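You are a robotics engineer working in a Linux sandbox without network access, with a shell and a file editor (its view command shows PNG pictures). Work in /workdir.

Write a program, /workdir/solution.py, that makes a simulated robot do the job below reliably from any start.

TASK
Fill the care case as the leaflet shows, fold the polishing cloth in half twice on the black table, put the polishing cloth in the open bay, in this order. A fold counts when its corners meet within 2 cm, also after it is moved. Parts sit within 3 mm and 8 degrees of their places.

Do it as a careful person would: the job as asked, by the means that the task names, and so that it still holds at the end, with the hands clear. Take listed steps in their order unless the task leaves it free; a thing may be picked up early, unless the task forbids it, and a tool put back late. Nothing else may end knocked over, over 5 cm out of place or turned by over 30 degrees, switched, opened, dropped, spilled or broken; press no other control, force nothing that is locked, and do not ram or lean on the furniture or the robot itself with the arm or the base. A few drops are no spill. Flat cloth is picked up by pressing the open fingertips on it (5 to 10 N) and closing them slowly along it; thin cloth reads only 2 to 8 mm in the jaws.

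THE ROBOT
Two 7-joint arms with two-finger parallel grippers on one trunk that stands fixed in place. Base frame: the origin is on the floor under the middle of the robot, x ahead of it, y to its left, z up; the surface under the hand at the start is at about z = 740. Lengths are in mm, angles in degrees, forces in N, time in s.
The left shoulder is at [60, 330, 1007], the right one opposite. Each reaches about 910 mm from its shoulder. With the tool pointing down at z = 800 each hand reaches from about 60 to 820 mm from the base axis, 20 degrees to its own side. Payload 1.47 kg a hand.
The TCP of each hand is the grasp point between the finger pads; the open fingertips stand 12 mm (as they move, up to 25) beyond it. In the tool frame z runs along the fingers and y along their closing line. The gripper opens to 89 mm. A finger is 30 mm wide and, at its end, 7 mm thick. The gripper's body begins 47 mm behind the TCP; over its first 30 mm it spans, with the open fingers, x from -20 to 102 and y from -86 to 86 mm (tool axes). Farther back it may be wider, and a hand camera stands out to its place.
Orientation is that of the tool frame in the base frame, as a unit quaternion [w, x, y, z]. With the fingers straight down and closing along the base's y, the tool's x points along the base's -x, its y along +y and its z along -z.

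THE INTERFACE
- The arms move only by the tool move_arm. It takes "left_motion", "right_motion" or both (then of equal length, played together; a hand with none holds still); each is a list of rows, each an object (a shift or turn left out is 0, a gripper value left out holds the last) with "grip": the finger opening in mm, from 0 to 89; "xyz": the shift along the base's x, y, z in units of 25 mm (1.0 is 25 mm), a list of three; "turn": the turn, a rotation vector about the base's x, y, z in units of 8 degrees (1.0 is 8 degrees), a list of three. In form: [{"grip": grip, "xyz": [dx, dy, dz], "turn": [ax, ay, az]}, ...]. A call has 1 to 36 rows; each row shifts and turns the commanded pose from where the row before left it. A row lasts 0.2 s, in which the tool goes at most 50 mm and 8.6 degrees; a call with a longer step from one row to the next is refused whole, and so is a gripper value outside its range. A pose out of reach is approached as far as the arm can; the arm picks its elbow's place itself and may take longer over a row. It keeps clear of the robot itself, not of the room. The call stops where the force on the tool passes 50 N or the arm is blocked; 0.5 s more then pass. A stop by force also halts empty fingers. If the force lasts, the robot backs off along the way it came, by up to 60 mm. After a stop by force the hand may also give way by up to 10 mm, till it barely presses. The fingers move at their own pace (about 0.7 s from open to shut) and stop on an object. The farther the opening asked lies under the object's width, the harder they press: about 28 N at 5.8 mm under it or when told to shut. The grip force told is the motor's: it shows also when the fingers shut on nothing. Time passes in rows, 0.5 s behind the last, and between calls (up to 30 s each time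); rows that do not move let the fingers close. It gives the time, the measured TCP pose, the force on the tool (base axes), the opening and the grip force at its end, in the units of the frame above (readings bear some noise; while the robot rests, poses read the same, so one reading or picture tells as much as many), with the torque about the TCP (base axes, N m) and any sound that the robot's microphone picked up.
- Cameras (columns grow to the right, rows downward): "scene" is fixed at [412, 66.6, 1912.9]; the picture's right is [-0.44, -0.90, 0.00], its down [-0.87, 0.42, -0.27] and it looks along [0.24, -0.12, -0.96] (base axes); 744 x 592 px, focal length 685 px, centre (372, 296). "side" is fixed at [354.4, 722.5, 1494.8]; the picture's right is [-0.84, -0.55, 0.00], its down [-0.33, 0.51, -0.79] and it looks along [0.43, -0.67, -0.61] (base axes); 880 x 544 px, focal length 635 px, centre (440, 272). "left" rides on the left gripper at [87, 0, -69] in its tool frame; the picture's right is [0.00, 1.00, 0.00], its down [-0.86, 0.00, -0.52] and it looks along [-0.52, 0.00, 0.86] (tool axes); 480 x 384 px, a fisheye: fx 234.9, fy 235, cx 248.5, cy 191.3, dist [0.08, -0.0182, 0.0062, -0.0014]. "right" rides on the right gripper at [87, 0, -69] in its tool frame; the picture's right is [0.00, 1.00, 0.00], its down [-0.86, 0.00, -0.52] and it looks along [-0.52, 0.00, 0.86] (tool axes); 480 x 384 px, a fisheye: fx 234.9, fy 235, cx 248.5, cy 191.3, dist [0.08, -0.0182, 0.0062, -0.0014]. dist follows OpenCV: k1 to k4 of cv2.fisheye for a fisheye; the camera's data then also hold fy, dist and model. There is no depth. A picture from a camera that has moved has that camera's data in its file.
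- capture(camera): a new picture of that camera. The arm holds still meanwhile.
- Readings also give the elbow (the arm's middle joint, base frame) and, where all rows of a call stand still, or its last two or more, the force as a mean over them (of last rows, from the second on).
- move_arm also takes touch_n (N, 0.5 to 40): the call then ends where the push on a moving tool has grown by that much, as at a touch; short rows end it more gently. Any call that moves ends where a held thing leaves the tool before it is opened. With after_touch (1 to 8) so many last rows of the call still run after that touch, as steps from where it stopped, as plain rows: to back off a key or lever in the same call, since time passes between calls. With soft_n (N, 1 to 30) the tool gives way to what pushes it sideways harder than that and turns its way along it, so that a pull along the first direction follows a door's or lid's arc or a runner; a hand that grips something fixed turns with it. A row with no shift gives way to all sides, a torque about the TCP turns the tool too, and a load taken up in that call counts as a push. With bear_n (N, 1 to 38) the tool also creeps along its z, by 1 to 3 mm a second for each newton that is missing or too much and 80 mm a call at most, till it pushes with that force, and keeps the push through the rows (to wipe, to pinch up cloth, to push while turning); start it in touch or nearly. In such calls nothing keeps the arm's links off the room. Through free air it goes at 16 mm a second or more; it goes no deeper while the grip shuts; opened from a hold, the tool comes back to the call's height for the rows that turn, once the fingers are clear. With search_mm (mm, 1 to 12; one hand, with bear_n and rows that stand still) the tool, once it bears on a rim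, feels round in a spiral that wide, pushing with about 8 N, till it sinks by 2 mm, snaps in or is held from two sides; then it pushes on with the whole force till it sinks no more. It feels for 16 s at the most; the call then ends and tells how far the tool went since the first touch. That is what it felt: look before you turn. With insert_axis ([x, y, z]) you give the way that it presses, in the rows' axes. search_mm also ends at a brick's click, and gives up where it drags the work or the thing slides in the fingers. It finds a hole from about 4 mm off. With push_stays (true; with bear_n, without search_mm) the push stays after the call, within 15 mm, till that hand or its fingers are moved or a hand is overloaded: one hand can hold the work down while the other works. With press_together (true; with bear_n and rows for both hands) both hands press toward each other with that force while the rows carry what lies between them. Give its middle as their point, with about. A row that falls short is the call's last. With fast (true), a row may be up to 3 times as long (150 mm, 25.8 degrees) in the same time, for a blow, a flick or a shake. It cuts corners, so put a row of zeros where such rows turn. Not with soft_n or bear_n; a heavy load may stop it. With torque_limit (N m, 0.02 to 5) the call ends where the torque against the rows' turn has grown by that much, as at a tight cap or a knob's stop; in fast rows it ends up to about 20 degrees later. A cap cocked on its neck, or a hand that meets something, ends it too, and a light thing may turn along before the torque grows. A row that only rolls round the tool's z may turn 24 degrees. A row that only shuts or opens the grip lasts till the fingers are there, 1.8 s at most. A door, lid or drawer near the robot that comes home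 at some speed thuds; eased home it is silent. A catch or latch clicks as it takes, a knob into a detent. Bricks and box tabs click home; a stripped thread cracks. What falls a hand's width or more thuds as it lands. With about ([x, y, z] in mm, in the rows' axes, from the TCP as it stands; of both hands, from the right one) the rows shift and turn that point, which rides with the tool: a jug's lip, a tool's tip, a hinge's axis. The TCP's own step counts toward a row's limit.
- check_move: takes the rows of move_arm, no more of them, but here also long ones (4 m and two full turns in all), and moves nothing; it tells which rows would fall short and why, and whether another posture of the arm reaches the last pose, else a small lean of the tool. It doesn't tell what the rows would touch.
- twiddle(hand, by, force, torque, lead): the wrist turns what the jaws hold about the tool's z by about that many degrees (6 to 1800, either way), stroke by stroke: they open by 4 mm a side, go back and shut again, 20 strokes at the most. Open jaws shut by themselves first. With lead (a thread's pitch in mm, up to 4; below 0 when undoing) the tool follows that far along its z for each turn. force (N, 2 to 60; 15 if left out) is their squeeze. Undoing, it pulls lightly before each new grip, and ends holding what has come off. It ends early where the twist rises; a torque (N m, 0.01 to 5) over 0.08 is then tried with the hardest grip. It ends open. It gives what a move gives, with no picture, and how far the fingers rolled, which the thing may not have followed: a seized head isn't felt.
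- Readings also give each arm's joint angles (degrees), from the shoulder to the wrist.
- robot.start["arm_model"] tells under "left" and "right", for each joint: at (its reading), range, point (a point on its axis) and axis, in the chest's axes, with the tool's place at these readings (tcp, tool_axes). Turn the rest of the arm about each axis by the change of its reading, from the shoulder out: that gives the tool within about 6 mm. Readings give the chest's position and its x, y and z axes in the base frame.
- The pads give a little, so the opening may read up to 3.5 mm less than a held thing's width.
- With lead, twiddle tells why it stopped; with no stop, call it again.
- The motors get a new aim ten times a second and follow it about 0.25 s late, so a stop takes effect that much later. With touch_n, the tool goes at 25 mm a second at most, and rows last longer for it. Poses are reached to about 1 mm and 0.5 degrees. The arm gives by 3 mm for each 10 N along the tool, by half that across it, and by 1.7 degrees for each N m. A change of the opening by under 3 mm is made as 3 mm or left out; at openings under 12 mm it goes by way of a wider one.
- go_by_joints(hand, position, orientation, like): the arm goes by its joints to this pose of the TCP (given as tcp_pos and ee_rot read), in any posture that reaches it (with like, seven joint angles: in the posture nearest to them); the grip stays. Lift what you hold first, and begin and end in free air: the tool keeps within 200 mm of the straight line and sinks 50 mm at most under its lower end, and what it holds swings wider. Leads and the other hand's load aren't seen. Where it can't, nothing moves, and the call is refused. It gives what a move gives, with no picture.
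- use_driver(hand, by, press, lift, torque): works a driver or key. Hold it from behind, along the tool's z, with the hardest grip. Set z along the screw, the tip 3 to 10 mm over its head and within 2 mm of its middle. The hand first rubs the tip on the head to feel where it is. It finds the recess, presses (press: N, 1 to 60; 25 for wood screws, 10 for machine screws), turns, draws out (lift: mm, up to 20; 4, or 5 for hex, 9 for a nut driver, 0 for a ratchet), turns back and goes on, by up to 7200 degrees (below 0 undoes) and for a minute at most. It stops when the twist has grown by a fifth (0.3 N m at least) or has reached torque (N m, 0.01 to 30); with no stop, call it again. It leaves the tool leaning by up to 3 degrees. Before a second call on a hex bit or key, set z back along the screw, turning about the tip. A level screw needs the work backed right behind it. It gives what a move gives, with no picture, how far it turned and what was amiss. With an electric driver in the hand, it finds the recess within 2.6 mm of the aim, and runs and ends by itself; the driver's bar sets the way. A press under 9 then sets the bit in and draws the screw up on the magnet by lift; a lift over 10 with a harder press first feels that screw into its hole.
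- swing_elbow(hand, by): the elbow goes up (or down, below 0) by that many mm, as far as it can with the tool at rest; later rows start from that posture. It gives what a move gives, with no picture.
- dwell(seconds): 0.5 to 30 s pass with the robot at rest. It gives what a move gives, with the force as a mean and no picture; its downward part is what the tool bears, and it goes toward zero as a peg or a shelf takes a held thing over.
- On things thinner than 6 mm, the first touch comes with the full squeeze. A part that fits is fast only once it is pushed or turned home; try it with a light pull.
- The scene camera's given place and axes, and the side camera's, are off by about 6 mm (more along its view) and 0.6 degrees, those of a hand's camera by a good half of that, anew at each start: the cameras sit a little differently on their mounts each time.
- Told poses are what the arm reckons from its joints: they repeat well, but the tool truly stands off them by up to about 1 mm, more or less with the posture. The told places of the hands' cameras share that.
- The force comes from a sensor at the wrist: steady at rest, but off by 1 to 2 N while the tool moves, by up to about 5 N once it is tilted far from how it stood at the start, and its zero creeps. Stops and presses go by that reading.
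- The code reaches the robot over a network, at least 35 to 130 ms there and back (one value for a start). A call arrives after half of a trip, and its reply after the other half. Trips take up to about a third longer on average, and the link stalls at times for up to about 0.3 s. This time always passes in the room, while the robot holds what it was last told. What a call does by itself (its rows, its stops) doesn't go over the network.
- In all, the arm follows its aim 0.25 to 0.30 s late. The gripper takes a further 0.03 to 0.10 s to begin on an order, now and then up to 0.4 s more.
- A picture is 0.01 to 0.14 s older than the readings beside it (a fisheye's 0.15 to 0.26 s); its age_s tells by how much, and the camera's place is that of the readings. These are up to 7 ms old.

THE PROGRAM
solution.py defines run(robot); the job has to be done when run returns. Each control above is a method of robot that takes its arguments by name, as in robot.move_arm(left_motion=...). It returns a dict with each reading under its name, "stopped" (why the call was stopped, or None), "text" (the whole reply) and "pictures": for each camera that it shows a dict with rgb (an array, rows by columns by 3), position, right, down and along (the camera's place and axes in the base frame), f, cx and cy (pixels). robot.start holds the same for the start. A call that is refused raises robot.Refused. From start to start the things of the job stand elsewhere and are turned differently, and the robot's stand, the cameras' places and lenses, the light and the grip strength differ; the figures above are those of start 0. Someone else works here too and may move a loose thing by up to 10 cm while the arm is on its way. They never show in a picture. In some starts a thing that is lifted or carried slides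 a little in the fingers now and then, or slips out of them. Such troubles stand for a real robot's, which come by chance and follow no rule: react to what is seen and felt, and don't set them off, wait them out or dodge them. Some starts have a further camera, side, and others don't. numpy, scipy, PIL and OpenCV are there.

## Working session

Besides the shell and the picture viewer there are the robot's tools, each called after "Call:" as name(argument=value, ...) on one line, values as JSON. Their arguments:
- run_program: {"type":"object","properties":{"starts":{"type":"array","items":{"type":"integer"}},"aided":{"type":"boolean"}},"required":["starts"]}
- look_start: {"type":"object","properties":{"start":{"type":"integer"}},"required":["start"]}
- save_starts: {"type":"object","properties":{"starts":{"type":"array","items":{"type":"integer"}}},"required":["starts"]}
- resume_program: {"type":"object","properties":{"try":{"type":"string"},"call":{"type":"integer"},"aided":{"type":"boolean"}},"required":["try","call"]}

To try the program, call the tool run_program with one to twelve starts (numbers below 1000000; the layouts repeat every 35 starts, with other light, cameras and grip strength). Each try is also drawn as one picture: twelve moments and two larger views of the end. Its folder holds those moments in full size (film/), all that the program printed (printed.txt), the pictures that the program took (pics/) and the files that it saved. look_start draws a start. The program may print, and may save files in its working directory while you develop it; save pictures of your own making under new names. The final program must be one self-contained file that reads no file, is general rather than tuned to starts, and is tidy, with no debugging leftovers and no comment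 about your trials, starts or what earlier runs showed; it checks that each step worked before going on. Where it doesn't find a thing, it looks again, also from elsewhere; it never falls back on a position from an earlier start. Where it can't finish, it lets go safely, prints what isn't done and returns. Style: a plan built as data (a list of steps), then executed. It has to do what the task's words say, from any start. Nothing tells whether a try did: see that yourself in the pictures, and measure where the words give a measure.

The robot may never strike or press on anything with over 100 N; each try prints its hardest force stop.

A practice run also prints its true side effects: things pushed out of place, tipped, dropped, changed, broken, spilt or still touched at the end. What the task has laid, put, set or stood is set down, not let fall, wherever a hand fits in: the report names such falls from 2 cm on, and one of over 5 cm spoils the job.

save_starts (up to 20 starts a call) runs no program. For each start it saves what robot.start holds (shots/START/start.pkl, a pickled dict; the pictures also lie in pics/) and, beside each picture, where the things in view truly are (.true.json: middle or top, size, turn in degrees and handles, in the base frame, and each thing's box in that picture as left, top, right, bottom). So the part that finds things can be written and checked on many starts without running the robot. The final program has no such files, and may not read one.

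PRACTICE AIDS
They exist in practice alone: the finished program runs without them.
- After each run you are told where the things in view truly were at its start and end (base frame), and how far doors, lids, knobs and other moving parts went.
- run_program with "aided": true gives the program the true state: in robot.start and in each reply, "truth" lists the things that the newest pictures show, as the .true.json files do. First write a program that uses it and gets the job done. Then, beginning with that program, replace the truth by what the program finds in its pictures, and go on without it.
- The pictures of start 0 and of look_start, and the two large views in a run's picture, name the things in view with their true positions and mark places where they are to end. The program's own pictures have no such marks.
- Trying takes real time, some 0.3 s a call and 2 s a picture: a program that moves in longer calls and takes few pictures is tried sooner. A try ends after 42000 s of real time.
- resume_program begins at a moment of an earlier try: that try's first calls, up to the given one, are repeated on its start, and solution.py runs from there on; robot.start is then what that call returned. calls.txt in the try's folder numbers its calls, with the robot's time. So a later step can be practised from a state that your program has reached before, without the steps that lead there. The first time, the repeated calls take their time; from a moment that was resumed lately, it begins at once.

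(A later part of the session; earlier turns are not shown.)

```bash
cd /workdir && ls && wc -l src/*
```

```text
__pycache__
b.sh
build.sh
exp
pics
runs
shots
solution.py
src
start0
tools
view
   190 src/a_base.py
   258 src/b_body.py
   423 src/c_sight.py
   370 src/c_sight2.py
   150 src/d_bench.py
   521 src/e_parts.py
   716 src/f_cloth.py
    70 src/g_plan.py
  2698 total
```

```bash
cd /workdir && cat src/f_cloth.py
```

```text
# ---------------------------------------------------------------- the cloth

CLOTH_Z = TABLE_Z + 1.0
CORNER_GAP, CORNER_FORCE, CORNER_DEPTH, CORNER_MARGIN = 44.0, 7.0, 38.0, 17.0
RIDGE_GAP, RIDGE_FORCE, RIDGE_LEAN = 44.0, 10.0, 22.0
HANG_Z = 1050.0
FINGER_END = 7.0
ONE_LAYER, FOUR_LAYERS = 3.3, 3.6
PATIENCE = 2
VIEW_DISTANCE = {1: 470.0, 2: 420.0, 4: 300.0}
OVERHANG, CLAMP_SPACING = 22.0, 120.0
CLAMP_LEANS = [(ahead, aside) for ahead in range(32, 7, -3) for aside in (0, 7, 12)]
FAIR_LEAN, GOOD_LEAN = 20, 29
FLAP_FALL, CLAMP_DRAG, LAY_HEIGHT, ARC_POWER, LAY_LEAN = 12.5, 12.0, 14.0, 1.5, 20


@dataclass(frozen=True)
class Hold:
    """A way to pinch a corner, the hand's bearing once the cloth hangs, and the way (along x) in which it is laid."""
    pose: Pose
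    yaw: float
    way: float
    cost: float


@dataclass(frozen=True)
class Grasp:
    """Holds for both hands. Where they are in each other's way, one pinches first and then leans aside."""
    holds: dict
    spacing: float
    aside: dict


def jaw_pose(lower_tip, yaw, lean, gap):
    """The pose of a hand that leans along x and has its lower fingertip at a place."""
    closing = np.array([np.cos(np.radians(lean[0])), 0.0, np.sin(np.radians(lean[0]))])
    return Pose.by_tip(lower_tip + closing * gap / 2, yaw, lean, gap).raised(FINGER_END * closing[2] + lean[1] / 8.0)


class Cloth:
    """Spreads, folds and stows the cloth."""

    def __init__(self, bench):
        self.bench, self.body = bench, bench.body
        self.seen = None
        self.expected, self.layers = None, 1
        self.doubtful = []
        self.patience, self.least_slack, self.pull_way = 0, np.inf, 1
        self.best_cover, self.idle_rounds = 0.0, 0
        self.eared_rounds, self.eared_hangs, self.strokes = 0, 0, 0
        self.lengths = None
        self.open_side, self.faces_edge = 1.0, False
        self.slides, self.stranded, self.overhang = 0, False, OVERHANG

    @cached_property
    def middle(self):
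        """The middle of a free patch of table, left of the case, on which both hands can work the cloth."""
        room = self.bench.room
        first = np.array([room.near + 180.0, max(self.bench.things["case"][:, 1].max() + 235.0, 20.0)])
        places = first + np.array(list(itertools.product(range(0, 80, 10), range(0, 320, 10))))
        patch = Grid([10.0, 0.0], np.array([190.0, 215.0]), 10.0).xy.reshape(-1, 2)
        intrusion = np.maximum(-room.off_leaflet(at(places[:, None] + patch, TABLE_Z)).min(1), 0.0)
        return places[np.argmin(6.0 * intrusion + 0.3 * np.abs(places - [440.0, 0.0]).sum(1))]

    @cached_property
    def hand(self):
        """The hand that clamps the cloth: the right one at the near edge; if the robot's stand is too close to that, the left."""
        return "right" if self.bench.room.near > STAND_FRONT + 65.0 else "left"

    @cached_property
    def lane(self):
        """The y of the strip of table that is as nearly between the arms as the case allows."""
        rim = self.bench.things["case"]
        return float(np.max(rim[rim[:, 0] < self.bench.room.near + 320.0, 1] + 90.0, initial=0.0))

    @property
    def edge(self):
        """The place at the table's edge where the cloth is clamped, facing the table. The folded cloth is worked in this frame."""
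        room = self.bench.room
        if self.hand == "left":
            return Frame(np.array([room.near + 235.0, room.left]), -90.0)
        return Frame(np.array([room.near, self.lane]), 0.0)

    @property
    def bay(self):
        case = self.bench.room.case
        return Frame(case.to_room([0.0, BAY_Y]), case.yaw)

    # -- looking

    def expect(self, xy, layers=1):
        """The cloth has been handled; the next look at it goes to this place, if one is known."""
        self.seen, self.expected, self.layers = None, xy, layers

    @property
    def sheet(self):
        self.seen = self.seen or self.survey()
        return self.seen

    def survey(self):
        """Look at the whole cloth with the right hand's camera."""
        body, room = self.body, self.bench.room
        for farther in (0.0, 40.0, 80.0, 120.0):
            if self.expected is None:
                outline, _ = find_cloth(self.bench.overlook(), room, cell=2.0)
                self.expected = self.middle if outline is None else box_around(outline)[0].xy
            floor = FLOOR_Z if room.case.outside(self.expected, CASE_HALF) < 0.0 else TABLE_Z
            level = floor + max(3.0, 1.6 * self.layers)
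            body.park(["left"])
            view = body.look_from("right", body.viewpoint("right", at(self.expected, level), VIEW_DISTANCE[self.layers] + farther))
            outline, whole = find_cloth(view, room, level)
            if whole:
                return Sheet(view, outline)
            self.expect(None if outline is None else box_around(outline)[0].xy)
        raise Trouble("the cloth is not wholly in view")

    @property
    def from_edge(self):
        return Sheet(self.sheet.view, self.edge.to_local(self.sheet.outline))

    @property
    def at_edge(self):
        return self.from_edge.tips[:, 0].min() < (8.0 if self.hand == "left" else -5.0)

    @property
    def corners(self):
        """The folded cloth's corners. An end that stands over the table's edge looks short, and is reckoned from the other."""
        corners = self.from_edge.vertices
        sides = corners[[0, 3]] - corners[1:3]
        seen = np.linalg.norm(sides, axis=1)
        if self.lengths is None or not self.at_edge:
            self.lengths = seen
        corners[[0, 3]] = corners[1:3] + sides * np.maximum(self.lengths / seen, 1.0)[:, None]
        return corners

    def lies_flat(self):
        """While smoothing still helps, less slack is put up with; a dog-ear only once it has outlasted many rounds."""
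        if self.sheet.has_dog_ear and self.eared_rounds < 32:
            return False
        if self.patience:
            return np.abs(self.sheet.lacks).max() < 7.0 and abs(self.sheet.shear) < 6.0
        return misfit(self.sheet.whole_tips, [CLOTH, CLOTH[::-1]]) < 9.5

    def lies_folded(self, sizes, play):
        """A fold that was found good is judged less strictly while the cloth has only been slid since.

        One that lies where it can't be slid is of no use.
        """
        if self.stranded:
            return False
        play += 8.0 * bool(self.slides)
        corners = self.corners if self.lengths is not None and self.at_edge else self.sheet.tips
        return misfit(corners, sizes + [size[::-1] for size in sizes]) < play

    def lies_halved(self):
        return self.lies_folded([size / [2, 1] + [-2.0, 3.0] for size in (CLOTH, CLOTH[::-1])], 14.0)

    def lies_quartered(self):
        return self.lies_folded([CLOTH / 2 - 2.0], 18.0)

    def owed_turn(self, layers):
        """The turn that brings the chosen end of the halved cloth, or the four corners of the folded one, toward the edge."""
        length, width = self.from_edge.sides[:2]
        if layers == 2 and width > length:
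            return self.open_side * 90.0
        return 0.0 if self.faces_edge else 180.0

    def overhangs(self, layers):
        """Whether the cloth lies square before the edge, with one end standing evenly over it.

        A cloth that many slides have not set right is judged less and less strictly.
        """
        room = self.bench.room
        room.near, room.left = [room.near, room.left] + find_edge(self.sheet.view, self.edge)
        if self.owed_turn(layers) or not (self.lies_halved() if layers == 2 else self.lies_quartered()):
            return False
        lacks = self.overhang + self.corners[[0, 3], 0]
        misses = np.abs([lacks.mean() / 5.0, np.ptp(lacks) / 8.0, self.corners[:, 1].mean() / 12.0])
        return misses.max() < 1.0 + 0.2 * max(self.slides - 4, 0)

    def lies_in_bay(self):
        return self.sheet.cover < 0.34 and self.bay.outside(self.sheet.centre, BAY_HALF / 2) < 0.0

    def clears_walls(self):
        return self.lies_in_bay() and self.bay.outside(self.sheet.outline, BAY_HALF).max() < 4.0

    # -- handling

    def rub(self, gap, stages, force):
        """Bear on the cloth while the hands go through stages, each an opening and the poses at its end."""
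        poses, grips = {h: [self.body.aim[h]] for h in stages[0][1]}, [gap]
        for end_gap, ends in stages:
            begins, begin_gap = {h: p[-1] for h, p in poses.items()}, grips[-1]
            count = max(abs(end_gap - begin_gap) / 7.7, *(max(norm(p.pos[:2] - begins[h].pos[:2]) / 10.0,
                                                              abs(p.yaw - begins[h].yaw) / 5.0) for h, p in ends.items()))
            for share in np.linspace(0.0, 1.0, int(np.clip(np.ceil(count), 2, 28 // len(stages))) + 1)[1:]:
                grips.append(begin_gap + share * (end_gap - begin_gap))
                for hand, end in ends.items():
                    poses[hand].append(begins[hand].toward(end.at_height(begins[hand].pos[2]), share))
        self.body.press({h: [p.raised(tip_length(g)) for p, g in zip(way + way[-1:] * 2, grips + grips[-1:] * 2)]
                         for h, way in poses.items()}, grips + grips[-1:] * 2, force)

    def pinch(self, poses, gap, force):
        """Press the open fingertips on the cloth, close them along it and lift a little."""
        body = self.body
        self.bench.approach(poses, gap, self.travel_height(poses))
        self.rub(gap, [(0.0, poses)], force)
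        body.move({h: Pose.by_tip(p.tip(gap), p.yaw, p.lean).raised(20.0) for h, p in poses.items()}, speed=60.0, rest=2)
        if not all(self.holds(h) for h in poses):
            raise Trouble("the fingers closed without the cloth")

    def travel_height(self, poses):
        from_afar = any(norm(self.body.aim[h].pos[:2] - p.pos[:2]) > 100.0 for h, p in poses.items())
        return CLEAR_Z if from_afar else TABLE_Z + 60.0

    def holds(self, hand):
        return 0.7 < self.body.gap(hand) < 22.0

    def carry(self, ways, speed, **options):
        """Take the fingertips along ways, each a list of places with the hand's bearing there."""
        return self.body.move({h: [self.body.reaching(h, tip, yaw) for tip, yaw in way] for h, way in ways.items()},
                              speed=speed, **options)

    def carry_both(self, stations, y, yaws, speed, leans=None, **options):
        """Take both hands side by side through stations, each an x, a height and a spacing."""
        stations = stations[:1] + [station for a, b in itertools.pairwise(stations) for station in np.linspace(a, b, 4)[1:]]
        return self.body.move({h: [self.body.reaching(h, [x, y + SIDE[h] * spacing / 2, z], yaws[h],
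                                                      lean=leans[h] if leans else np.zeros(2))
                                   for x, z, spacing in stations] for h in HANDS}, speed=speed, **options)

    def let_go(self):
        """Lay down what is held of the cloth on the free patch, and lift the hands off it."""
        body = self.body
        self.expect(None)
        tips = {h: body.aim[h].tip() for h in HANDS if self.holds(h)}
        try:
            if any(tip[2] > TABLE_Z + 45.0 or not self.bench.room.free(tip, 10.0) for tip in tips.values()):
                here, there = np.mean(list(tips.values()), 0)[:2], self.middle + [60.0, 0.0]
                way = [(here, 1010.0), (there - [130.0, 0.0], 1010.0), (there, TABLE_Z + 20.0)]
                self.faces_edge = False
                body.park([h for h in HANDS if h not in tips])
                self.carry({h: [(at(tip[:2] + xy - here, z), body.aim[h].yaw) for xy, z in way] for h, tip in tips.items()}, 160.0)
        finally:
            if tips:
                body.set_grip(list(tips), [45.0])
        body.rise(HANDS, CLEAR_Z)

    # -- spreading it

    def open_out(self):
        """One round toward a flat cloth: smooth it if little is amiss, else hang it by two places and lay it anew.

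        A dog-ear that neither strokes nor hanging take out lies underneath, so the cloth is then laid on its other face.
        """
        cover, eared = self.sheet.cover, bool(self.sheet.dog_ears) or (self.sheet.cover > 0.9 and self.sheet.has_dog_ear)
        self.lengths, self.slides, self.stranded, self.overhang = None, 0, False, OVERHANG
        self.eared_rounds += eared
        if self.eared_rounds >= 3 and self.strokes < 2 and self.draw(self.ear_strokes()):
            self.strokes, self.patience, self.least_slack = self.strokes + 1, PATIENCE, np.inf
            return
        if self.patience and cover > 0.7:
            self.smooth()
            return
        self.patience, self.strokes, self.eared_hangs = 0, 0, self.eared_hangs + eared
        self.best_cover, self.idle_rounds = (cover, 0) if cover > self.best_cover + 0.02 else (self.best_cover, self.idle_rounds + 1)
        stuck = self.idle_rounds >= 3 and cover < 0.7
        grasp = None if stuck or self.bench.room.case.outside(self.sheet.centre, CASE_HALF) < 0.0 else self.choose_grasp()
        if grasp is None:
            self.best_cover = 0.0
            self.fetch()
            return
        if eared and self.eared_hangs % 3 == 0:
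            grasp = replace(grasp, holds={h: replace(hold, way=-hold.way) for h, hold in grasp.holds.items()})
        poses = {h: hold.pose for h, hold in grasp.holds.items()}
        self.doubtful += [(pose.tip()[:2], 0.5) for pose in poses.values()]
        for hand, aside in grasp.aside.items():
            self.body.park([OTHER[hand]])
            self.pinch({hand: poses.pop(hand)}, CORNER_GAP, CORNER_FORCE)
            self.body.move({hand: aside})
        self.pinch(poses, CORNER_GAP, CORNER_FORCE)
        self.lay(grasp.holds, self.hang(grasp))

    def fetch(self):
        """Pinch the cloth with one hand, wherever it lies, and lay it on the free patch."""
        room, sheet = self.bench.room, self.sheet
        in_case = room.case.outside(sheet.centre, CASE_HALF) < 0.0
        spots = at(np.linspace(sheet.centre, self.bay.xy, 4), FLOOR_Z + 1.0) if in_case else at(
            sheet.ring[::40] + [45.0 * unit(sheet.centre - xy) for xy in sheet.ring[::40]], CLOTH_Z)
        hand = "right" if in_case or sheet.centre[1] < 150.0 else "left"
        yaws = [(0, self.bay.yaw + turn) for turn in range(0, 360, 90)]
        pose = next((p for spot in spots if room.inside(spot) > 35.0
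                     for p in self.bench.stances(hand, spot, yaws, CORNER_GAP)), None)
        if pose is None:
            raise Trouble("the cloth is out of reach")
        self.body.park([OTHER[hand]])
        self.pinch({hand: pose}, CORNER_GAP, CORNER_FORCE)
        way = heading(-SIDE[hand] * 90.0)
        stations = [(pose.tip(), 1080.0), (self.middle - 110.0 * way - [30.0, 0.0], 1080.0),
                    (self.middle + 70.0 * way - [30.0, 0.0], TABLE_Z + 25.0)]
        self.carry({hand: [(at(xy, z), pose.yaw) for xy, z in stations]}, 200.0)
        self.set_down([hand], way)

< truncated lines 305-487 >
...dles) + 0.7 * unit(square), norm(middles) - 32.0
        options = [self.bench.stances(h, at(tips.mean(0) + SIDE[h] * unit(line) * spacing / 2, CLOTH_Z),
                                      [(0, bearing(line)), (0, bearing(-line))], RIDGE_GAP) for h in HANDS]
        pairs = sorted(itertools.product(*(itertools.islice(o, 20) for o in options)),
                       key=lambda pair: sum(norm(p.lean) ** 2 for p in pair))
        poses = next((dict(zip(HANDS, p)) for p in pairs if body.apart(dict(zip(HANDS, p)), RIDGE_GAP)), None)
        if poses is None:
            raise Trouble("the hands do not fit at the cloth's cross line")
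        self.patience, self.least_slack, self.best_cover = PATIENCE, np.inf, 0.0
        self.open_side = 1.0 if 0.6 * self.sheet.shear > 0.15 * (depth - CLOTH.mean()) else -1.0
        self.faces_edge = self.hand == "right" or self.open_side > 0.0
        self.pinch(poses, RIDGE_GAP, RIDGE_FORCE)
        x, y = self.middle
        leg, end = depth / 2 - 15.0, x - 70.0
        yaws = {h: poses[h].yaw + 90.0 - bearing(line) for h in HANDS}
        leans = {h: poses[h].lean + [RIDGE_LEAN, 0.0] for h in HANDS}

        def follow(stations, **options):
            self.carry_both([(end + s, TABLE_Z + z, spacing) for s, z in stations], y, yaws, 120.0, leans, **options)

        body.move({h: body.lifted(h, body.aim[h], leg + 5.0) for h in HANDS}, speed=120.0)
        follow([(215.0, leg + 25.0)], rest=2)
        follow([(200.0, leg + 2.0), (155.0, leg - 12.0), (110.0, leg - 42.0), (60.0, leg - 85.0), (15.0, 14.0), (0.0, 12.0)])
        body.set_grip(HANDS, [26.0])
        follow([(-18.0, 20.0), (-48.0, 22.0), (-55.0, 80.0)])
        self.expect(np.array([end + 45.0, y]), 2)
        self.doubtful = []

    def slide(self, here, there, offsets, level):
        """Slide the folded cloth from one frame to another under the open fingertips, both equally low all the way."""
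        body = self.body
        for lean, hand, offset in itertools.product(sorted(range(-18, 19, 6), key=abs), ("right", "left"), offsets):
            turns = 360.0 * round((body.outward(hand, here.xy) - offset - (here.yaw + there.yaw) / 2) / 360.0)
            start, end = (Pose.by_tip(at(frame.xy, level), frame.yaw + offset + turns, lean * heading(frame.yaw + offset), OPEN)
                          for frame in (here, there))
            if all(body.reaches(hand, pose) and body.spans(hand, pose.raised(25.0)) and self.bench.clearance(pose, OPEN) > 3.0
                   for pose in (start, start.toward(end, 0.5), end)):
                body.park([OTHER[hand]])
                self.bench.approach({hand: start}, OPEN)
                self.rub(OPEN, [(OPEN, {hand: end})], 4.0)
                body.rise([hand], level + 60.0)
                return
        self.stranded = True
        raise Trouble("the folded cloth is out of reach")

    def slide_to_edge(self, layers):
        """First bring the folded cloth up to the edge and turn it, wholly on the table; then push its end out over the edge."""
        edge, corners, turn = self.edge, self.corners, self.owed_turn(layers)
        here = Frame(corners.mean(0), bearing(corners[0] - corners[3]) - 90.0)
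        if turn or here.xy[0] > 380.0:
            reach, rim = norm(corners[0] - corners[2]) / 2, edge.to_local(self.bench.things["case"])
            y = np.max(rim[rim[:, 0] < 560.0, 1] + reach + 8.0, initial=0.0)
            there = Frame(np.array([reach + 5.0, y]), turn + 5.0 * np.sign(turn))
        else:
            there = Frame(np.array([norm(corners[[0, 3]].mean(0) - here.xy) - self.overhang, 0.0]), 0.0)
        here, there = edge.frame_in_room(here), edge.frame_in_room(there)
        lengthwise = (0.0, 180.0) if abs(turn) == 90.0 else (90.0, -90.0)
        self.slide(here, there, lengthwise if layers == 2 else (-45.0, 45.0, -135.0, 135.0), CLOTH_Z + layers)
        self.expect(there.xy, layers)
        self.lengths, self.faces_edge, self.slides = None if turn else self.lengths, True, self.slides + 1

    def clamp_paths(self, grips, lean):
        """The poses and openings with which hands, each at a y and with a bearing, get at the overhanging end.

        The lower finger goes down before the end and comes up under it; then the upper one closes on it.
        """
        depth = min(32.0, OPEN * np.sin(np.radians(lean[0])) - 7.0)
        back = max(self.overhang - depth * np.tan(np.radians(lean[0])), 5.0)
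        stages = [*((-self.overhang - 10.0, z, OPEN) for z in (6.0, -depth / 2, -depth)), (-back - 8.0, -depth, OPEN),
                  *np.linspace([-back, -depth, OPEN], [-5.0, 0.0, 57.0], 5),
                  *((-2.0, 0.0, gap) for gap in np.linspace(50.0, 15.0, 6)), (-3.0, 2.0, 7.0), (-4.0, 4.0, 0.0), (-4.0, 4.0, 0.0)]
        paths = {h: [Pose.by_tip([30.0, y, CLEAR_Z], yaw, [12.0, 0.0])]
                 + [jaw_pose(np.array([x, y, TABLE_Z + z]), yaw, lean, gap) for x, z, gap in stages] for h, (y, yaw) in grips.items()}
        return {h: list(map(self.edge.pose_in_room, path)) for h, path in paths.items()}, [gap for _, _, gap in stages]

    def clamp_lean(self, grips):
        """How far the hands can lean ahead at the table's edge, close as it is to the robot; zero if not far enough.

        A lean to the left as well takes the left wrist away from its shoulder.
        """
        return next((lean for lean in CLAMP_LEANS if self.body.could(
            {h: [path[k] for k in (0, 1, 3, 5, -1)] for h, path in self.clamp_paths(grips, lean)[0].items()})), (0, 0))

    def clamp(self, choices, enough, thickness=0.0):
        """Clamp the overhanging end by its faces with the first choice of grips that can lean enough; return it and its lean.

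        An end that feels too thin has a short lower half, and is to be pushed farther out.
        """
        body = self.body
        body.rise(HANDS, CLEAR_Z)
        body.park([h for h in HANDS if body.is_wound(h) or h not in choices[0]])
        lean, choice = max(((self.clamp_lean(grips), k) for k, grips in enumerate(choices)), key=lambda pair: min(pair[0][0], enough))
        if not any(lean):
            raise Trouble("no hand gets under the cloth at the table's edge")
        paths, gaps = self.clamp_paths(choices[choice], lean)
        body.move({h: path[0] for h, path in paths.items()}, grip=OPEN)
        body.move({h: path[1] for h, path in paths.items()}, speed=160.0)
        body.work({h: path[1:10] for h, path in paths.items()}, gaps[:9])
        body.work({h: path[10:] for h, path in paths.items()}, gaps[9:])
        thin = self.overhang == OVERHANG and any(body.gap(h) < thickness for h in paths)
        if thin or not all(self.holds(h) for h in paths):
            body.work({h: path[:0:-1] for h, path in paths.items()}, gaps[::-1])
            self.overhang = OVERHANG + 10.0 * bool(thickness)
            raise Trouble("the fingers did not get all of the cloth's layers")
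        self.lengths, self.slides = None, 0
        return choice, lean[0]

    def unclamp(self, hands, way):
        """Open a little and draw the fingers out from under the cloth's end, which falls flat that way."""
        body = self.body
        body.set_grip(hands, [26.0])
        body.move({h: [body.aim[h].shifted(at(along * way, up)) for along, up in ((20.0, 10.0), (24.0, 48.0))] for h in hands}, speed=80.0)
        body.rise(hands, CLEAR_Z)

    def quarter(self):
        """Clamp the halved cloth's near end, with both hands where they fit, and carry it over onto the far end."""
        body, edge, corners = self.body, self.edge, self.corners
        y, width = corners[[0, 3], 1].mean(), corners[0, 1] - corners[3, 1]
        length, flaps = (corners[1:3, 0] - corners[[0, 3], 0]).mean(), -corners[[0, 3], 0]
        both = {h: (y + SIDE[h] * CLAMP_SPACING / 2, SIDE[h] * 90.0) for h in HANDS}
        alone = {self.hand: (y + 45.0 * self.open_side, 90.0)}
        choices = [both, alone] if self.hand == "right" else [alone]
        choice, lean = self.clamp(choices, FAIR_LEAN)
        grips = choices[choice]

        def poses(stations, lowest=0.0):
            """Each station is an x, a height, a lean, a shift along y, and by how much the left corner leads.

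            The right hand stays above a lowest height where its camera has to pass over the parts; its end then falls farther.
            """
            return {h: [edge.pose_in_room(Pose.by_tip(np.add([x + lead * (place - y) / width, place + aside, TABLE_Z + z],
                                                             max(lowest * (h == "right") - z, 0.0) * np.array([-0.2, 0.0, 1.0])),
                                                      yaw - np.degrees(lead / width), [lean, 0.0]))
                        for x, z, lean, aside, lead in stations] for h, (place, yaw) in grips.items()}

        height, lying = length / 2 - OVERHANG + 8.0, edge.to_room(corners[1:3].mean(0))
        drawn = np.clip(lying @ [1.0, 0.5] - 600.0, 6.0, height - 44.0)
        start = -4.0 - drawn
        backs = [poses([(start, 8.0, lean, 0.0, 0.0)]) for lean in (min(lean, 20.0), 14.0, 8.0)]
        body.move(next(filter(body.could, backs), backs[-1]), speed=60.0, rest=2)
        if not all(self.holds(h) for h in grips):
            raise Trouble("the fingers closed without the cloth")
        top = start + height - 10.0
        body.move(poses([(start + 22.0, 32.0, 14.0, 0.0, 0.0), (top, height, 3.0, 0.0, 0.0)]), speed=100.0, rest=2)
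        far = self.far_end(lying, top + 40.0)
        dragged_in = np.clip((corners[1:3, 0] - far[:, 0]).mean() - drawn - CLAMP_DRAG, 0.0, 15.0)
        left, right = far[:, 0] - flaps - dragged_in - FLAP_FALL
        goal, aside, lead = (left + right) / 2, far[:, 1].mean() - y, left - right
        lean = next((-lean for lean in range(LAY_LEAN, -20, -2)
                     if all(body.spans(h, way[0]) for h, way in poses([(goal + 24.0, 62.0, -lean, aside, lead)]).items())), 20.0)
        angles = np.linspace(0.0, np.pi / 2, 9)[1:]
        arc = [(top + on * (goal - top), LAY_HEIGHT + up * (height - LAY_HEIGHT), 3.0 + on * (lean - 3.0), min(3.0 * on, 1.0) * aside, on * lead)
               for on, up in np.abs([np.sin(angles), np.cos(angles)]).T ** (2.0 / ARC_POWER)]
        onward = arc[-3:] + [(goal + 24.0, LAY_HEIGHT + 10.0, lean, aside, lead)]
        lowest = next((z for z in LAY_HEIGHT + np.arange(0.0, 30.0, 4.0) if self.bench.is_clear(poses(onward, z)[self.hand], 26.0)), 44.0)
        self.faces_edge = False
        body.move(poses(arc, lowest), speed=80.0)
        self.unclamp(list(grips), heading(edge.yaw))
        self.expect(edge.to_room(far.mean(0) - [75.0, 0.0]), 4)

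    def far_end(self, about, beyond):
        """The left and right corner of the end that lies on the table about a place, while the other end is held up."""
        body = self.body
        if self.hand == "right":
            view = body.look("right")
        else:
            view = body.look_from("right", body.viewpoint("right", at(about - 60.0 * heading(body.outward("right", about)), TABLE_Z), 340.0))
            body.park(["right"])
        outline, _ = find_cloth(view, self.bench.room, TABLE_Z + 3.0)
        outline = np.zeros((0, 2)) if outline is None else self.edge.to_local(outline)
        if (outline[:, 0] > beyond).sum() < 200:
            raise Trouble("the cloth's far end is not in view")
        return Sheet(view, outline[outline[:, 0] > beyond]).vertices[1:3]

    # -- stowing it

    def landings(self, aside):
        """The best way to draw the cloth over a wall into the bay with the camera to either side, the better one first.

        Each is the hand's bearing at the table's edge, the way in which it draws, and its poses on that way.
        """
        body, hand, options = self.body, self.hand, []
        slope = [(-200.0, RIM_Z + 160.0), (-190.0, RIM_Z + 100.0), (-150.0, RIM_Z + 35.0), (-105.0, RIM_Z - 5.0),
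                 (-60.0, FLOOR_Z + 14.0), (0.0, FLOOR_Z + 13.0)]
        for turn, side, lean in itertools.product((0.0, 90.0, 180.0), (90.0, 90.0 + SIDE[hand] * 180.0), range(-15, 26, 5)):
            way = heading(self.bay.yaw + turn)
            tip = at(self.bay.xy + 44.0 * way + aside * across(-way), FLOOR_Z + 13.0)
            out = body.outward(hand, tip)
            yaw = out + wrap(bearing(-way) + side - out)
            last = body.reaching(hand, tip + [0.0, 0.0, 30.0], yaw, lean=-lean * way).raised(-30.0)
            path = [body.lifted(hand, last.shifted(at(along * way, 0.0)), z - tip[2]) for along, z in slope]
            if (abs(yaw - out) < ROLL_RANGE and last.lean @ heading(out) < 26.0 and all(body.spans(hand, pose) for pose in path)
                    and min(self.bench.clearance(pose, 5.0) for pose in path) > 3.0
                    and min(self.bench.clearance(pose, 26.0) for pose in (last, last.shifted(at(20.0 * way, 10.0)))) > 3.0):
                cost = abs(last.lean @ way + 22.0) + abs(last.lean @ across(way)) + abs(yaw - side - self.edge.yaw) / 40.0
                options.append((cost, side, way, path))
        if not options:
            raise Trouble("the hand does not fit into the bay")
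        options.sort(key=lambda option: option[0])
        return [next(option[1:] for option in options if option[1] == side) for side in dict.fromkeys(option[1] for option in options)]

    def stow(self):
        """Clamp the folded cloth by its loose corners, draw it over the case's wall into the bay and leave it there."""
        body, hand, corners = self.body, self.hand, self.corners
        y = corners[3, 1] + 35.0 if self.open_side > 0.0 else corners[0, 1] - 35.0
        self.bench.check_case()
        landings = self.landings(y - corners[[0, 3], 1].mean())
        side, way, path = landings[self.clamp([{hand: (y, side)} for side, _, _ in landings], GOOD_LEAN, FOUR_LAYERS)[0]]
        hanging = Pose.by_tip(self.edge.to_local(body.aim[hand].tip()) + [90.0, 0.0, 135.0], side, [12.0, 0.0])
        body.move({hand: self.edge.pose_in_room(hanging)}, speed=120.0, rest=2)
        if not self.holds(hand):
            raise Trouble("the fingers closed without the cloth")
        lifted = body.aim[hand].raised(RIM_Z + 220.0 - body.aim[hand].tip()[2])
        above = body.reaching(hand, at(self.bay.xy, RIM_Z + 220.0), path[0].yaw)
        body.move({hand: lifted}, speed=160.0)
        if not body.could({hand: [above, *path]}):
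            body.unwind(hand, lifted)
        body.move({hand: [above, path[0]]}, speed=160.0)
        body.move({hand: path[1:]}, speed=80.0)
        if not self.holds(hand):
            raise Trouble("the cloth left the fingers")
        self.unclamp([hand], way)
        self.expect(self.bay.xy, 4)

    def centre_in_bay(self):
        """Slide the cloth to the bay's middle, square to its walls."""
        here = self.sheet.frame
        there = Frame(self.bay.xy, here.yaw + wrap(self.bay.yaw - here.yaw, 90.0))
        self.slide(here, there, (-45.0, 45.0, -135.0, 135.0), FLOOR_Z + 8.0)
        self.expect(there.xy, 4)
```

```bash
cd /workdir && sed -n 303,490p src/f_cloth.py
```

```text
        self.set_down([hand], way)

    def corner_holds(self, hand, corner, way):
        """The ways to pinch a corner of a cloth that is to be laid this way, the best first.

        A ridge along the hem between the hands lets the cloth hang widest and is easily spread again.
        """
        hem, side = (heading(bearing(-corner.out) + SIDE[hand] * way * turn) for turn in (45.0, -45.0))
        turn = wrap(-SIDE[hand] * 90.0 - bearing(hem))
        out = self.body.outward(hand, self.middle + [0.0, SIDE[hand] * 130.0])
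        for cost, closing, inset in ((0.0, side, CORNER_DEPTH * side + CORNER_MARGIN * hem),
                                     (0.5, hem, CORNER_DEPTH * hem + CORNER_MARGIN * side), (0.6, corner.out, -46.0 * corner.out)):
            yaws = sorted((wrap(bearing(closing) + turn + quarter) for quarter in (90.0, -90.0)), key=lambda yaw: -SIDE[hand] * yaw)
            for yaw in yaws:
                pose = next(self.bench.stances(hand, at(corner.xy + inset, CLOTH_Z), [(0, yaw - turn)], CORNER_GAP, 21), None)
                if pose and abs(pose.yaw + turn - out) < ROLL_RANGE:
                    yield Hold(pose, pose.yaw + turn, way, cost)

    def worth(self, corner):
        """A corner that was just held may be bunched, and one that felt thick is none of the cloth's own."""
        return (corner.score + 0.1) * min((trust for xy, trust in self.doubtful if norm(corner.xy - xy) < 65.0), default=1.0)

    def kinship(self, first, second, way):
        """How likely two corners share a hem that runs clockwise (way 1) or counterclockwise from the first."""
        distance, girth = norm(first.xy - second.xy), len(self.sheet.ring)
        around = way * (first.along - second.along) % girth
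        if distance < 100.0 or around > 0.55 * girth:
            return 0.0
        if distance > CLOTH.max() + 12.0 or around > CLOTH.max() + 30.0:
            return 0.15
        if np.take(self.sheet.bends, first.along - way * np.arange(around), mode="wrap").min() < -28.0:
            return 0.35
        if around < distance + 15.0:
            return np.interp(distance, CLOTH.min() - [35.0, 15.0], [0.5, 1.5])
        return 1.0

    def pairs(self):
        """Places for the left and the right hand, each pair with the way to lay the cloth and with its promise."""
        corners = sorted(self.sheet.corners(), key=self.worth, reverse=True)[:6]
        for (first, second), way in itertools.product(itertools.permutations(corners, 2), (1, -1)):
            yield self.worth(first) * self.worth(second) * self.kinship(first, second, way), first, second, way
        for corner, way in itertools.product(corners, (1, -1)):
            for point in self.sheet.hem_points(corner, way) if corner.score > 0.3 else ():
                value = 0.8 * self.worth(corner) * self.worth(point)
                yield value, point, corner, way
                yield value, corner, point, -way

    def hanging_poses(self, holds, spacing):
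        x, y = self.middle
        return {h: self.body.reaching(h, [x - 90.0 * hold.way, y + SIDE[h] * spacing / 2, HANG_Z + 10.0], hold.yaw)
                for h, hold in holds.items()}

    def arranged(self, holds, slack):
        """The least awkward grasp with these holds in which the hands keep clear of each other, and its cost."""
        body = self.body
        poses = {h: hold.pose for h, hold in holds.items()}
        spacing = float(np.clip(norm(poses["left"].tip() - poses["right"].tip()) + 0.4 * slack, 125.0, 240.0))
        ends = self.hanging_poses(holds, spacing)
        asides = [(0.0, {})] + sorted(
            ((0.1 + shift / 250.0, {h: Pose.by_tip(poses[h].tip() + [0.0, SIDE[h] * shift, 35.0], poses[h].yaw, [0.0, -SIDE[h] * 34.0])})
             for h in HANDS for shift in (0.0, 30.0, 60.0)), key=lambda aside: aside[0])
        for cost, aside in asides:
            starts = {**poses, **aside}
            if (all(body.spans(h, pose) and self.bench.clearance(pose, 5.0) > 5.0 for h, pose in aside.items())
                    and all(body.apart({h: starts[h].toward(ends[h], share) for h in HANDS}, CORNER_GAP * (share == 0.0))
                            for share in np.linspace(0.0, 1.0, 5))):
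                return cost, Grasp(holds, spacing, aside)
        return 1.0, None

    def choose_grasp(self):
        """The most promising grasp. When nothing was gained twice, a flap lies along a side: then take a side's ends."""
        best, chosen = 0.0, None
        for value, first, second, way in sorted(self.pairs(), key=lambda pair: -pair[0]):
            leftward = unit(first.xy - second.xy)[1]
            if self.idle_rounds % 3 == 2 and leftward > 0.7:
                value *= 0.3
            if value <= best or leftward < -0.6:
                continue
            slack = way * (first.along - second.along) % len(self.sheet.ring) - norm(first.xy - second.xy)
            for pair in itertools.product(self.corner_holds("left", first, way), self.corner_holds("right", second, way)):
                promise = value * np.prod([0.95 - 0.5 * hold.cost + 0.05 * way for hold in pair])
                cost, grasp = self.arranged(dict(zip(HANDS, pair)), slack) if promise > best else (1.0, None)
                if promise * (1.0 - cost) > best:
                    best, chosen = promise * (1.0 - cost), grasp
        return chosen

    def hang(self, grasp):
        """Hang the cloth taut between the hands and return their spacing."""
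        body = self.body
        poses = self.hanging_poses(grasp.holds, grasp.spacing)
        body.move({h: [body.lifted(h, body.aim[h], 70.0), poses[h]] for h in HANDS})
        body.move(self.hanging_poses(grasp.holds, CLOTH.max()), speed=25.0, touch_n=2.0)
        if not all(self.holds(h) for h in HANDS):
            raise Trouble("a corner left the fingers")
        return norm(body.aim["left"].tip() - body.aim["right"].tip()) - 4.0

    def lay(self, holds, spacing):
        """Lay the hanging cloth by drawing it along the table; a last step back lays the held hem outward."""
        x, y = self.middle
        way = holds["left"].way
        yaws = {h: holds[h].yaw for h in HANDS}
        begin, end = x - 90.0 * way, x + 85.0 if way > 0 else self.bench.room.near + 90.0
        start = next((s for s in begin - way * np.arange(135.0 if way > 0 else 95.0, 0.0, -5.0) if all(self.body.spans(
            h, self.body.reaching(h, [s, y + SIDE[h] * spacing / 2, HANG_Z], yaws[h])) for h in HANDS)), begin)
        slope = [(begin, HANG_Z + 10.0), (start, HANG_Z), (start + way * 25.0, 995.0), (end - way * 70.0, 822.0), (end, TABLE_Z + 44.0)]
        self.carry_both([(s, z, spacing) for s, z in slope], y, yaws, 200.0)
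        self.carry_both([(end - way * 38.0, TABLE_Z + 9.0, spacing)], y, yaws, 80.0)
        self.set_down(HANDS, np.array([way, 0.0]))
        self.patience, self.least_slack, self.pull_way = PATIENCE, np.inf, way

    def set_down(self, hands, way):
        """Spread the pinched ridges under light pressure, then draw the cloth on a little, which takes the slack out."""
        body = self.body
        self.doubtful = [(body.aim[h].tip()[:2] + 50.0 * way, 0.6 if body.gap(h) < ONE_LAYER else 0.2) for h in hands]
        body.move({h: body.lifted(h, body.aim[h], TABLE_Z + 6.0 - body.aim[h].tip()[2]) for h in hands}, speed=80.0)
        closings = {h: heading(body.aim[h].yaw + 90.0) for h in hands}
        spread = {h: body.aim[h].shifted(at(c * (c @ way) * CORNER_GAP / 2, 0.0)) for h, c in closings.items()}
        drawn = {h: p.shifted(at(34.0 * way + [0.0, SIDE[h] * 5.0], 0.0)) for h, p in spread.items()}
        stages = [poses for poses in (spread, drawn) if all(body.spans(h, p, -4.0) for h, p in poses.items())]
        self.rub(0.0, [(CORNER_GAP, poses) for poses in stages or [{h: body.aim[h] for h in hands}]], 4.0)
        body.rise(hands, TABLE_Z + 80.0)
        self.expect(self.middle)

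    def pulls(self):
        """Places inside two corners, with how to draw each: along the short diagonal, or a hem outward."""
        tips, lacks, shear = self.sheet.whole_tips, self.sheet.lacks, self.sheet.shear
        spots = np.array([tip + 20.0 * unit(self.sheet.centre - tip) for tip in self.sheet.tips])
        if lacks.max() < 9.0 and abs(shear) > 5.0:
            ends = [1, 3] if shear > 0.0 else [0, 2]
            yield spots[ends], [(abs(shear) / 4 + 2.5) * unit(tips[k] - self.sheet.centre) for k in ends]
        for way in (self.pull_way, -self.pull_way):
            ends, backs, hem = ([1, 2], [0, 3], 1) if way > 0 else ([0, 3], [1, 2], 3)
            self.pull_way = -way
            for most in (50.0, 30.0, 15.0):
                yield spots[ends], [np.clip(lacks[side] + 10.0, 10.0, most) * unit(tips[end] - tips[back])
                                    + np.clip(lacks[hem] / 2 + 5.0, 5.0, 20.0) * unit(tips[end] - tips[other])
                                    for side, end, back, other in zip((0, 2), ends, backs, ends[::-1])]

    def ear_strokes(self):
        """Places and shifts with which one hand strokes a dog-ear outward while the other holds the opposite corner."""
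        sheet = self.sheet
        ears = list(sheet.dog_ears.items())
        for k, (corner, depth) in ears[::-1] if self.strokes else ears:
            out = unit(corner - sheet.centre)
            stroke, hold = (corner - (2.0 * depth + 20.0) * out, (2.0 * depth + 10.0) * out), (sheet.centre - 150.0 * out, np.zeros(2))
            yield tuple(zip(*((stroke, hold) if k < 2 else (hold, stroke))))

    def draw(self, options):
        """Press on the cloth with both hands and draw them along, by the first option for which there is room; false if none."""
        body, room = self.body, self.bench.room
        for spots, shifts in options:
            goals = np.add(spots, shifts)
            corners = goals + [20.0 * unit(spot - self.sheet.centre) for spot in spots]
            if room.inside(corners).min() < 6.0 or room.off_leaflet(at(corners, TABLE_Z)).min() < 8.0:
                continue
            for yaw in (60.0, 100.0, 10.0):
                ends = {h: body.reaching(h, at(goal, CLOTH_Z + 25.0), SIDE[h] * yaw).raised(-25.0) for h, goal in zip(HANDS, goals)}
                if min(self.bench.clearance(pose, 0.0) for pose in ends.values()) > 3.0:
                    self.bench.approach({h: ends[h].shifted(-at(shift, 0.0)) for h, shift in zip(HANDS, shifts)}, 0.0)
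                    self.rub(0.0, [(0.0, ends)], 3.0)
                    body.rise(HANDS, TABLE_Z + 60.0)
                    self.expect(self.sheet.tips.mean(0))
                    return True
        return False

    def smooth(self):
        """Draw two corners outward, which takes the slack out."""
        self.patience, self.least_slack = self.patience - 1, min(self.least_slack, self.sheet.slack)
        if self.draw(self.pulls()) and self.sheet.slack < self.least_slack - 3.0:
            self.patience = PATIENCE

    # -- folding it

    def halve(self):
        """Pinch the cloth's cross line at both ends, lift it so that the halves hang together, and lay it down.

        Shear sets the upper half off a little along the fold. The cloth will be turned so that the lower half, which
        goes round the outside of the second fold, is the longer one at the end that is carried over.
        """
        body = self.body
        tips = self.sheet.whole_tips
        depth = (sides_of(tips) + self.sheet.lacks)[0]
        middles = tips[:2].mean(0) - tips[2:].mean(0)
        square = across(self.sheet.vertices[1:3].mean(0) - self.sheet.vertices[[0, 3]].mean(0))
        line, spacing = 0.3 * unit(middles) + 0.7 * unit(square), norm(middles) - 32.0
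        options = [self.bench.stances(h, at(tips.mean(0) + SIDE[h] * unit(line) * spacing / 2, CLOTH_Z),
                                      [(0, bearing(line)), (0, bearing(-line))], RIDGE_GAP) for h in HANDS]
        pairs = sorted(itertools.product(*(itertools.islice(o, 20) for o in options)),
```

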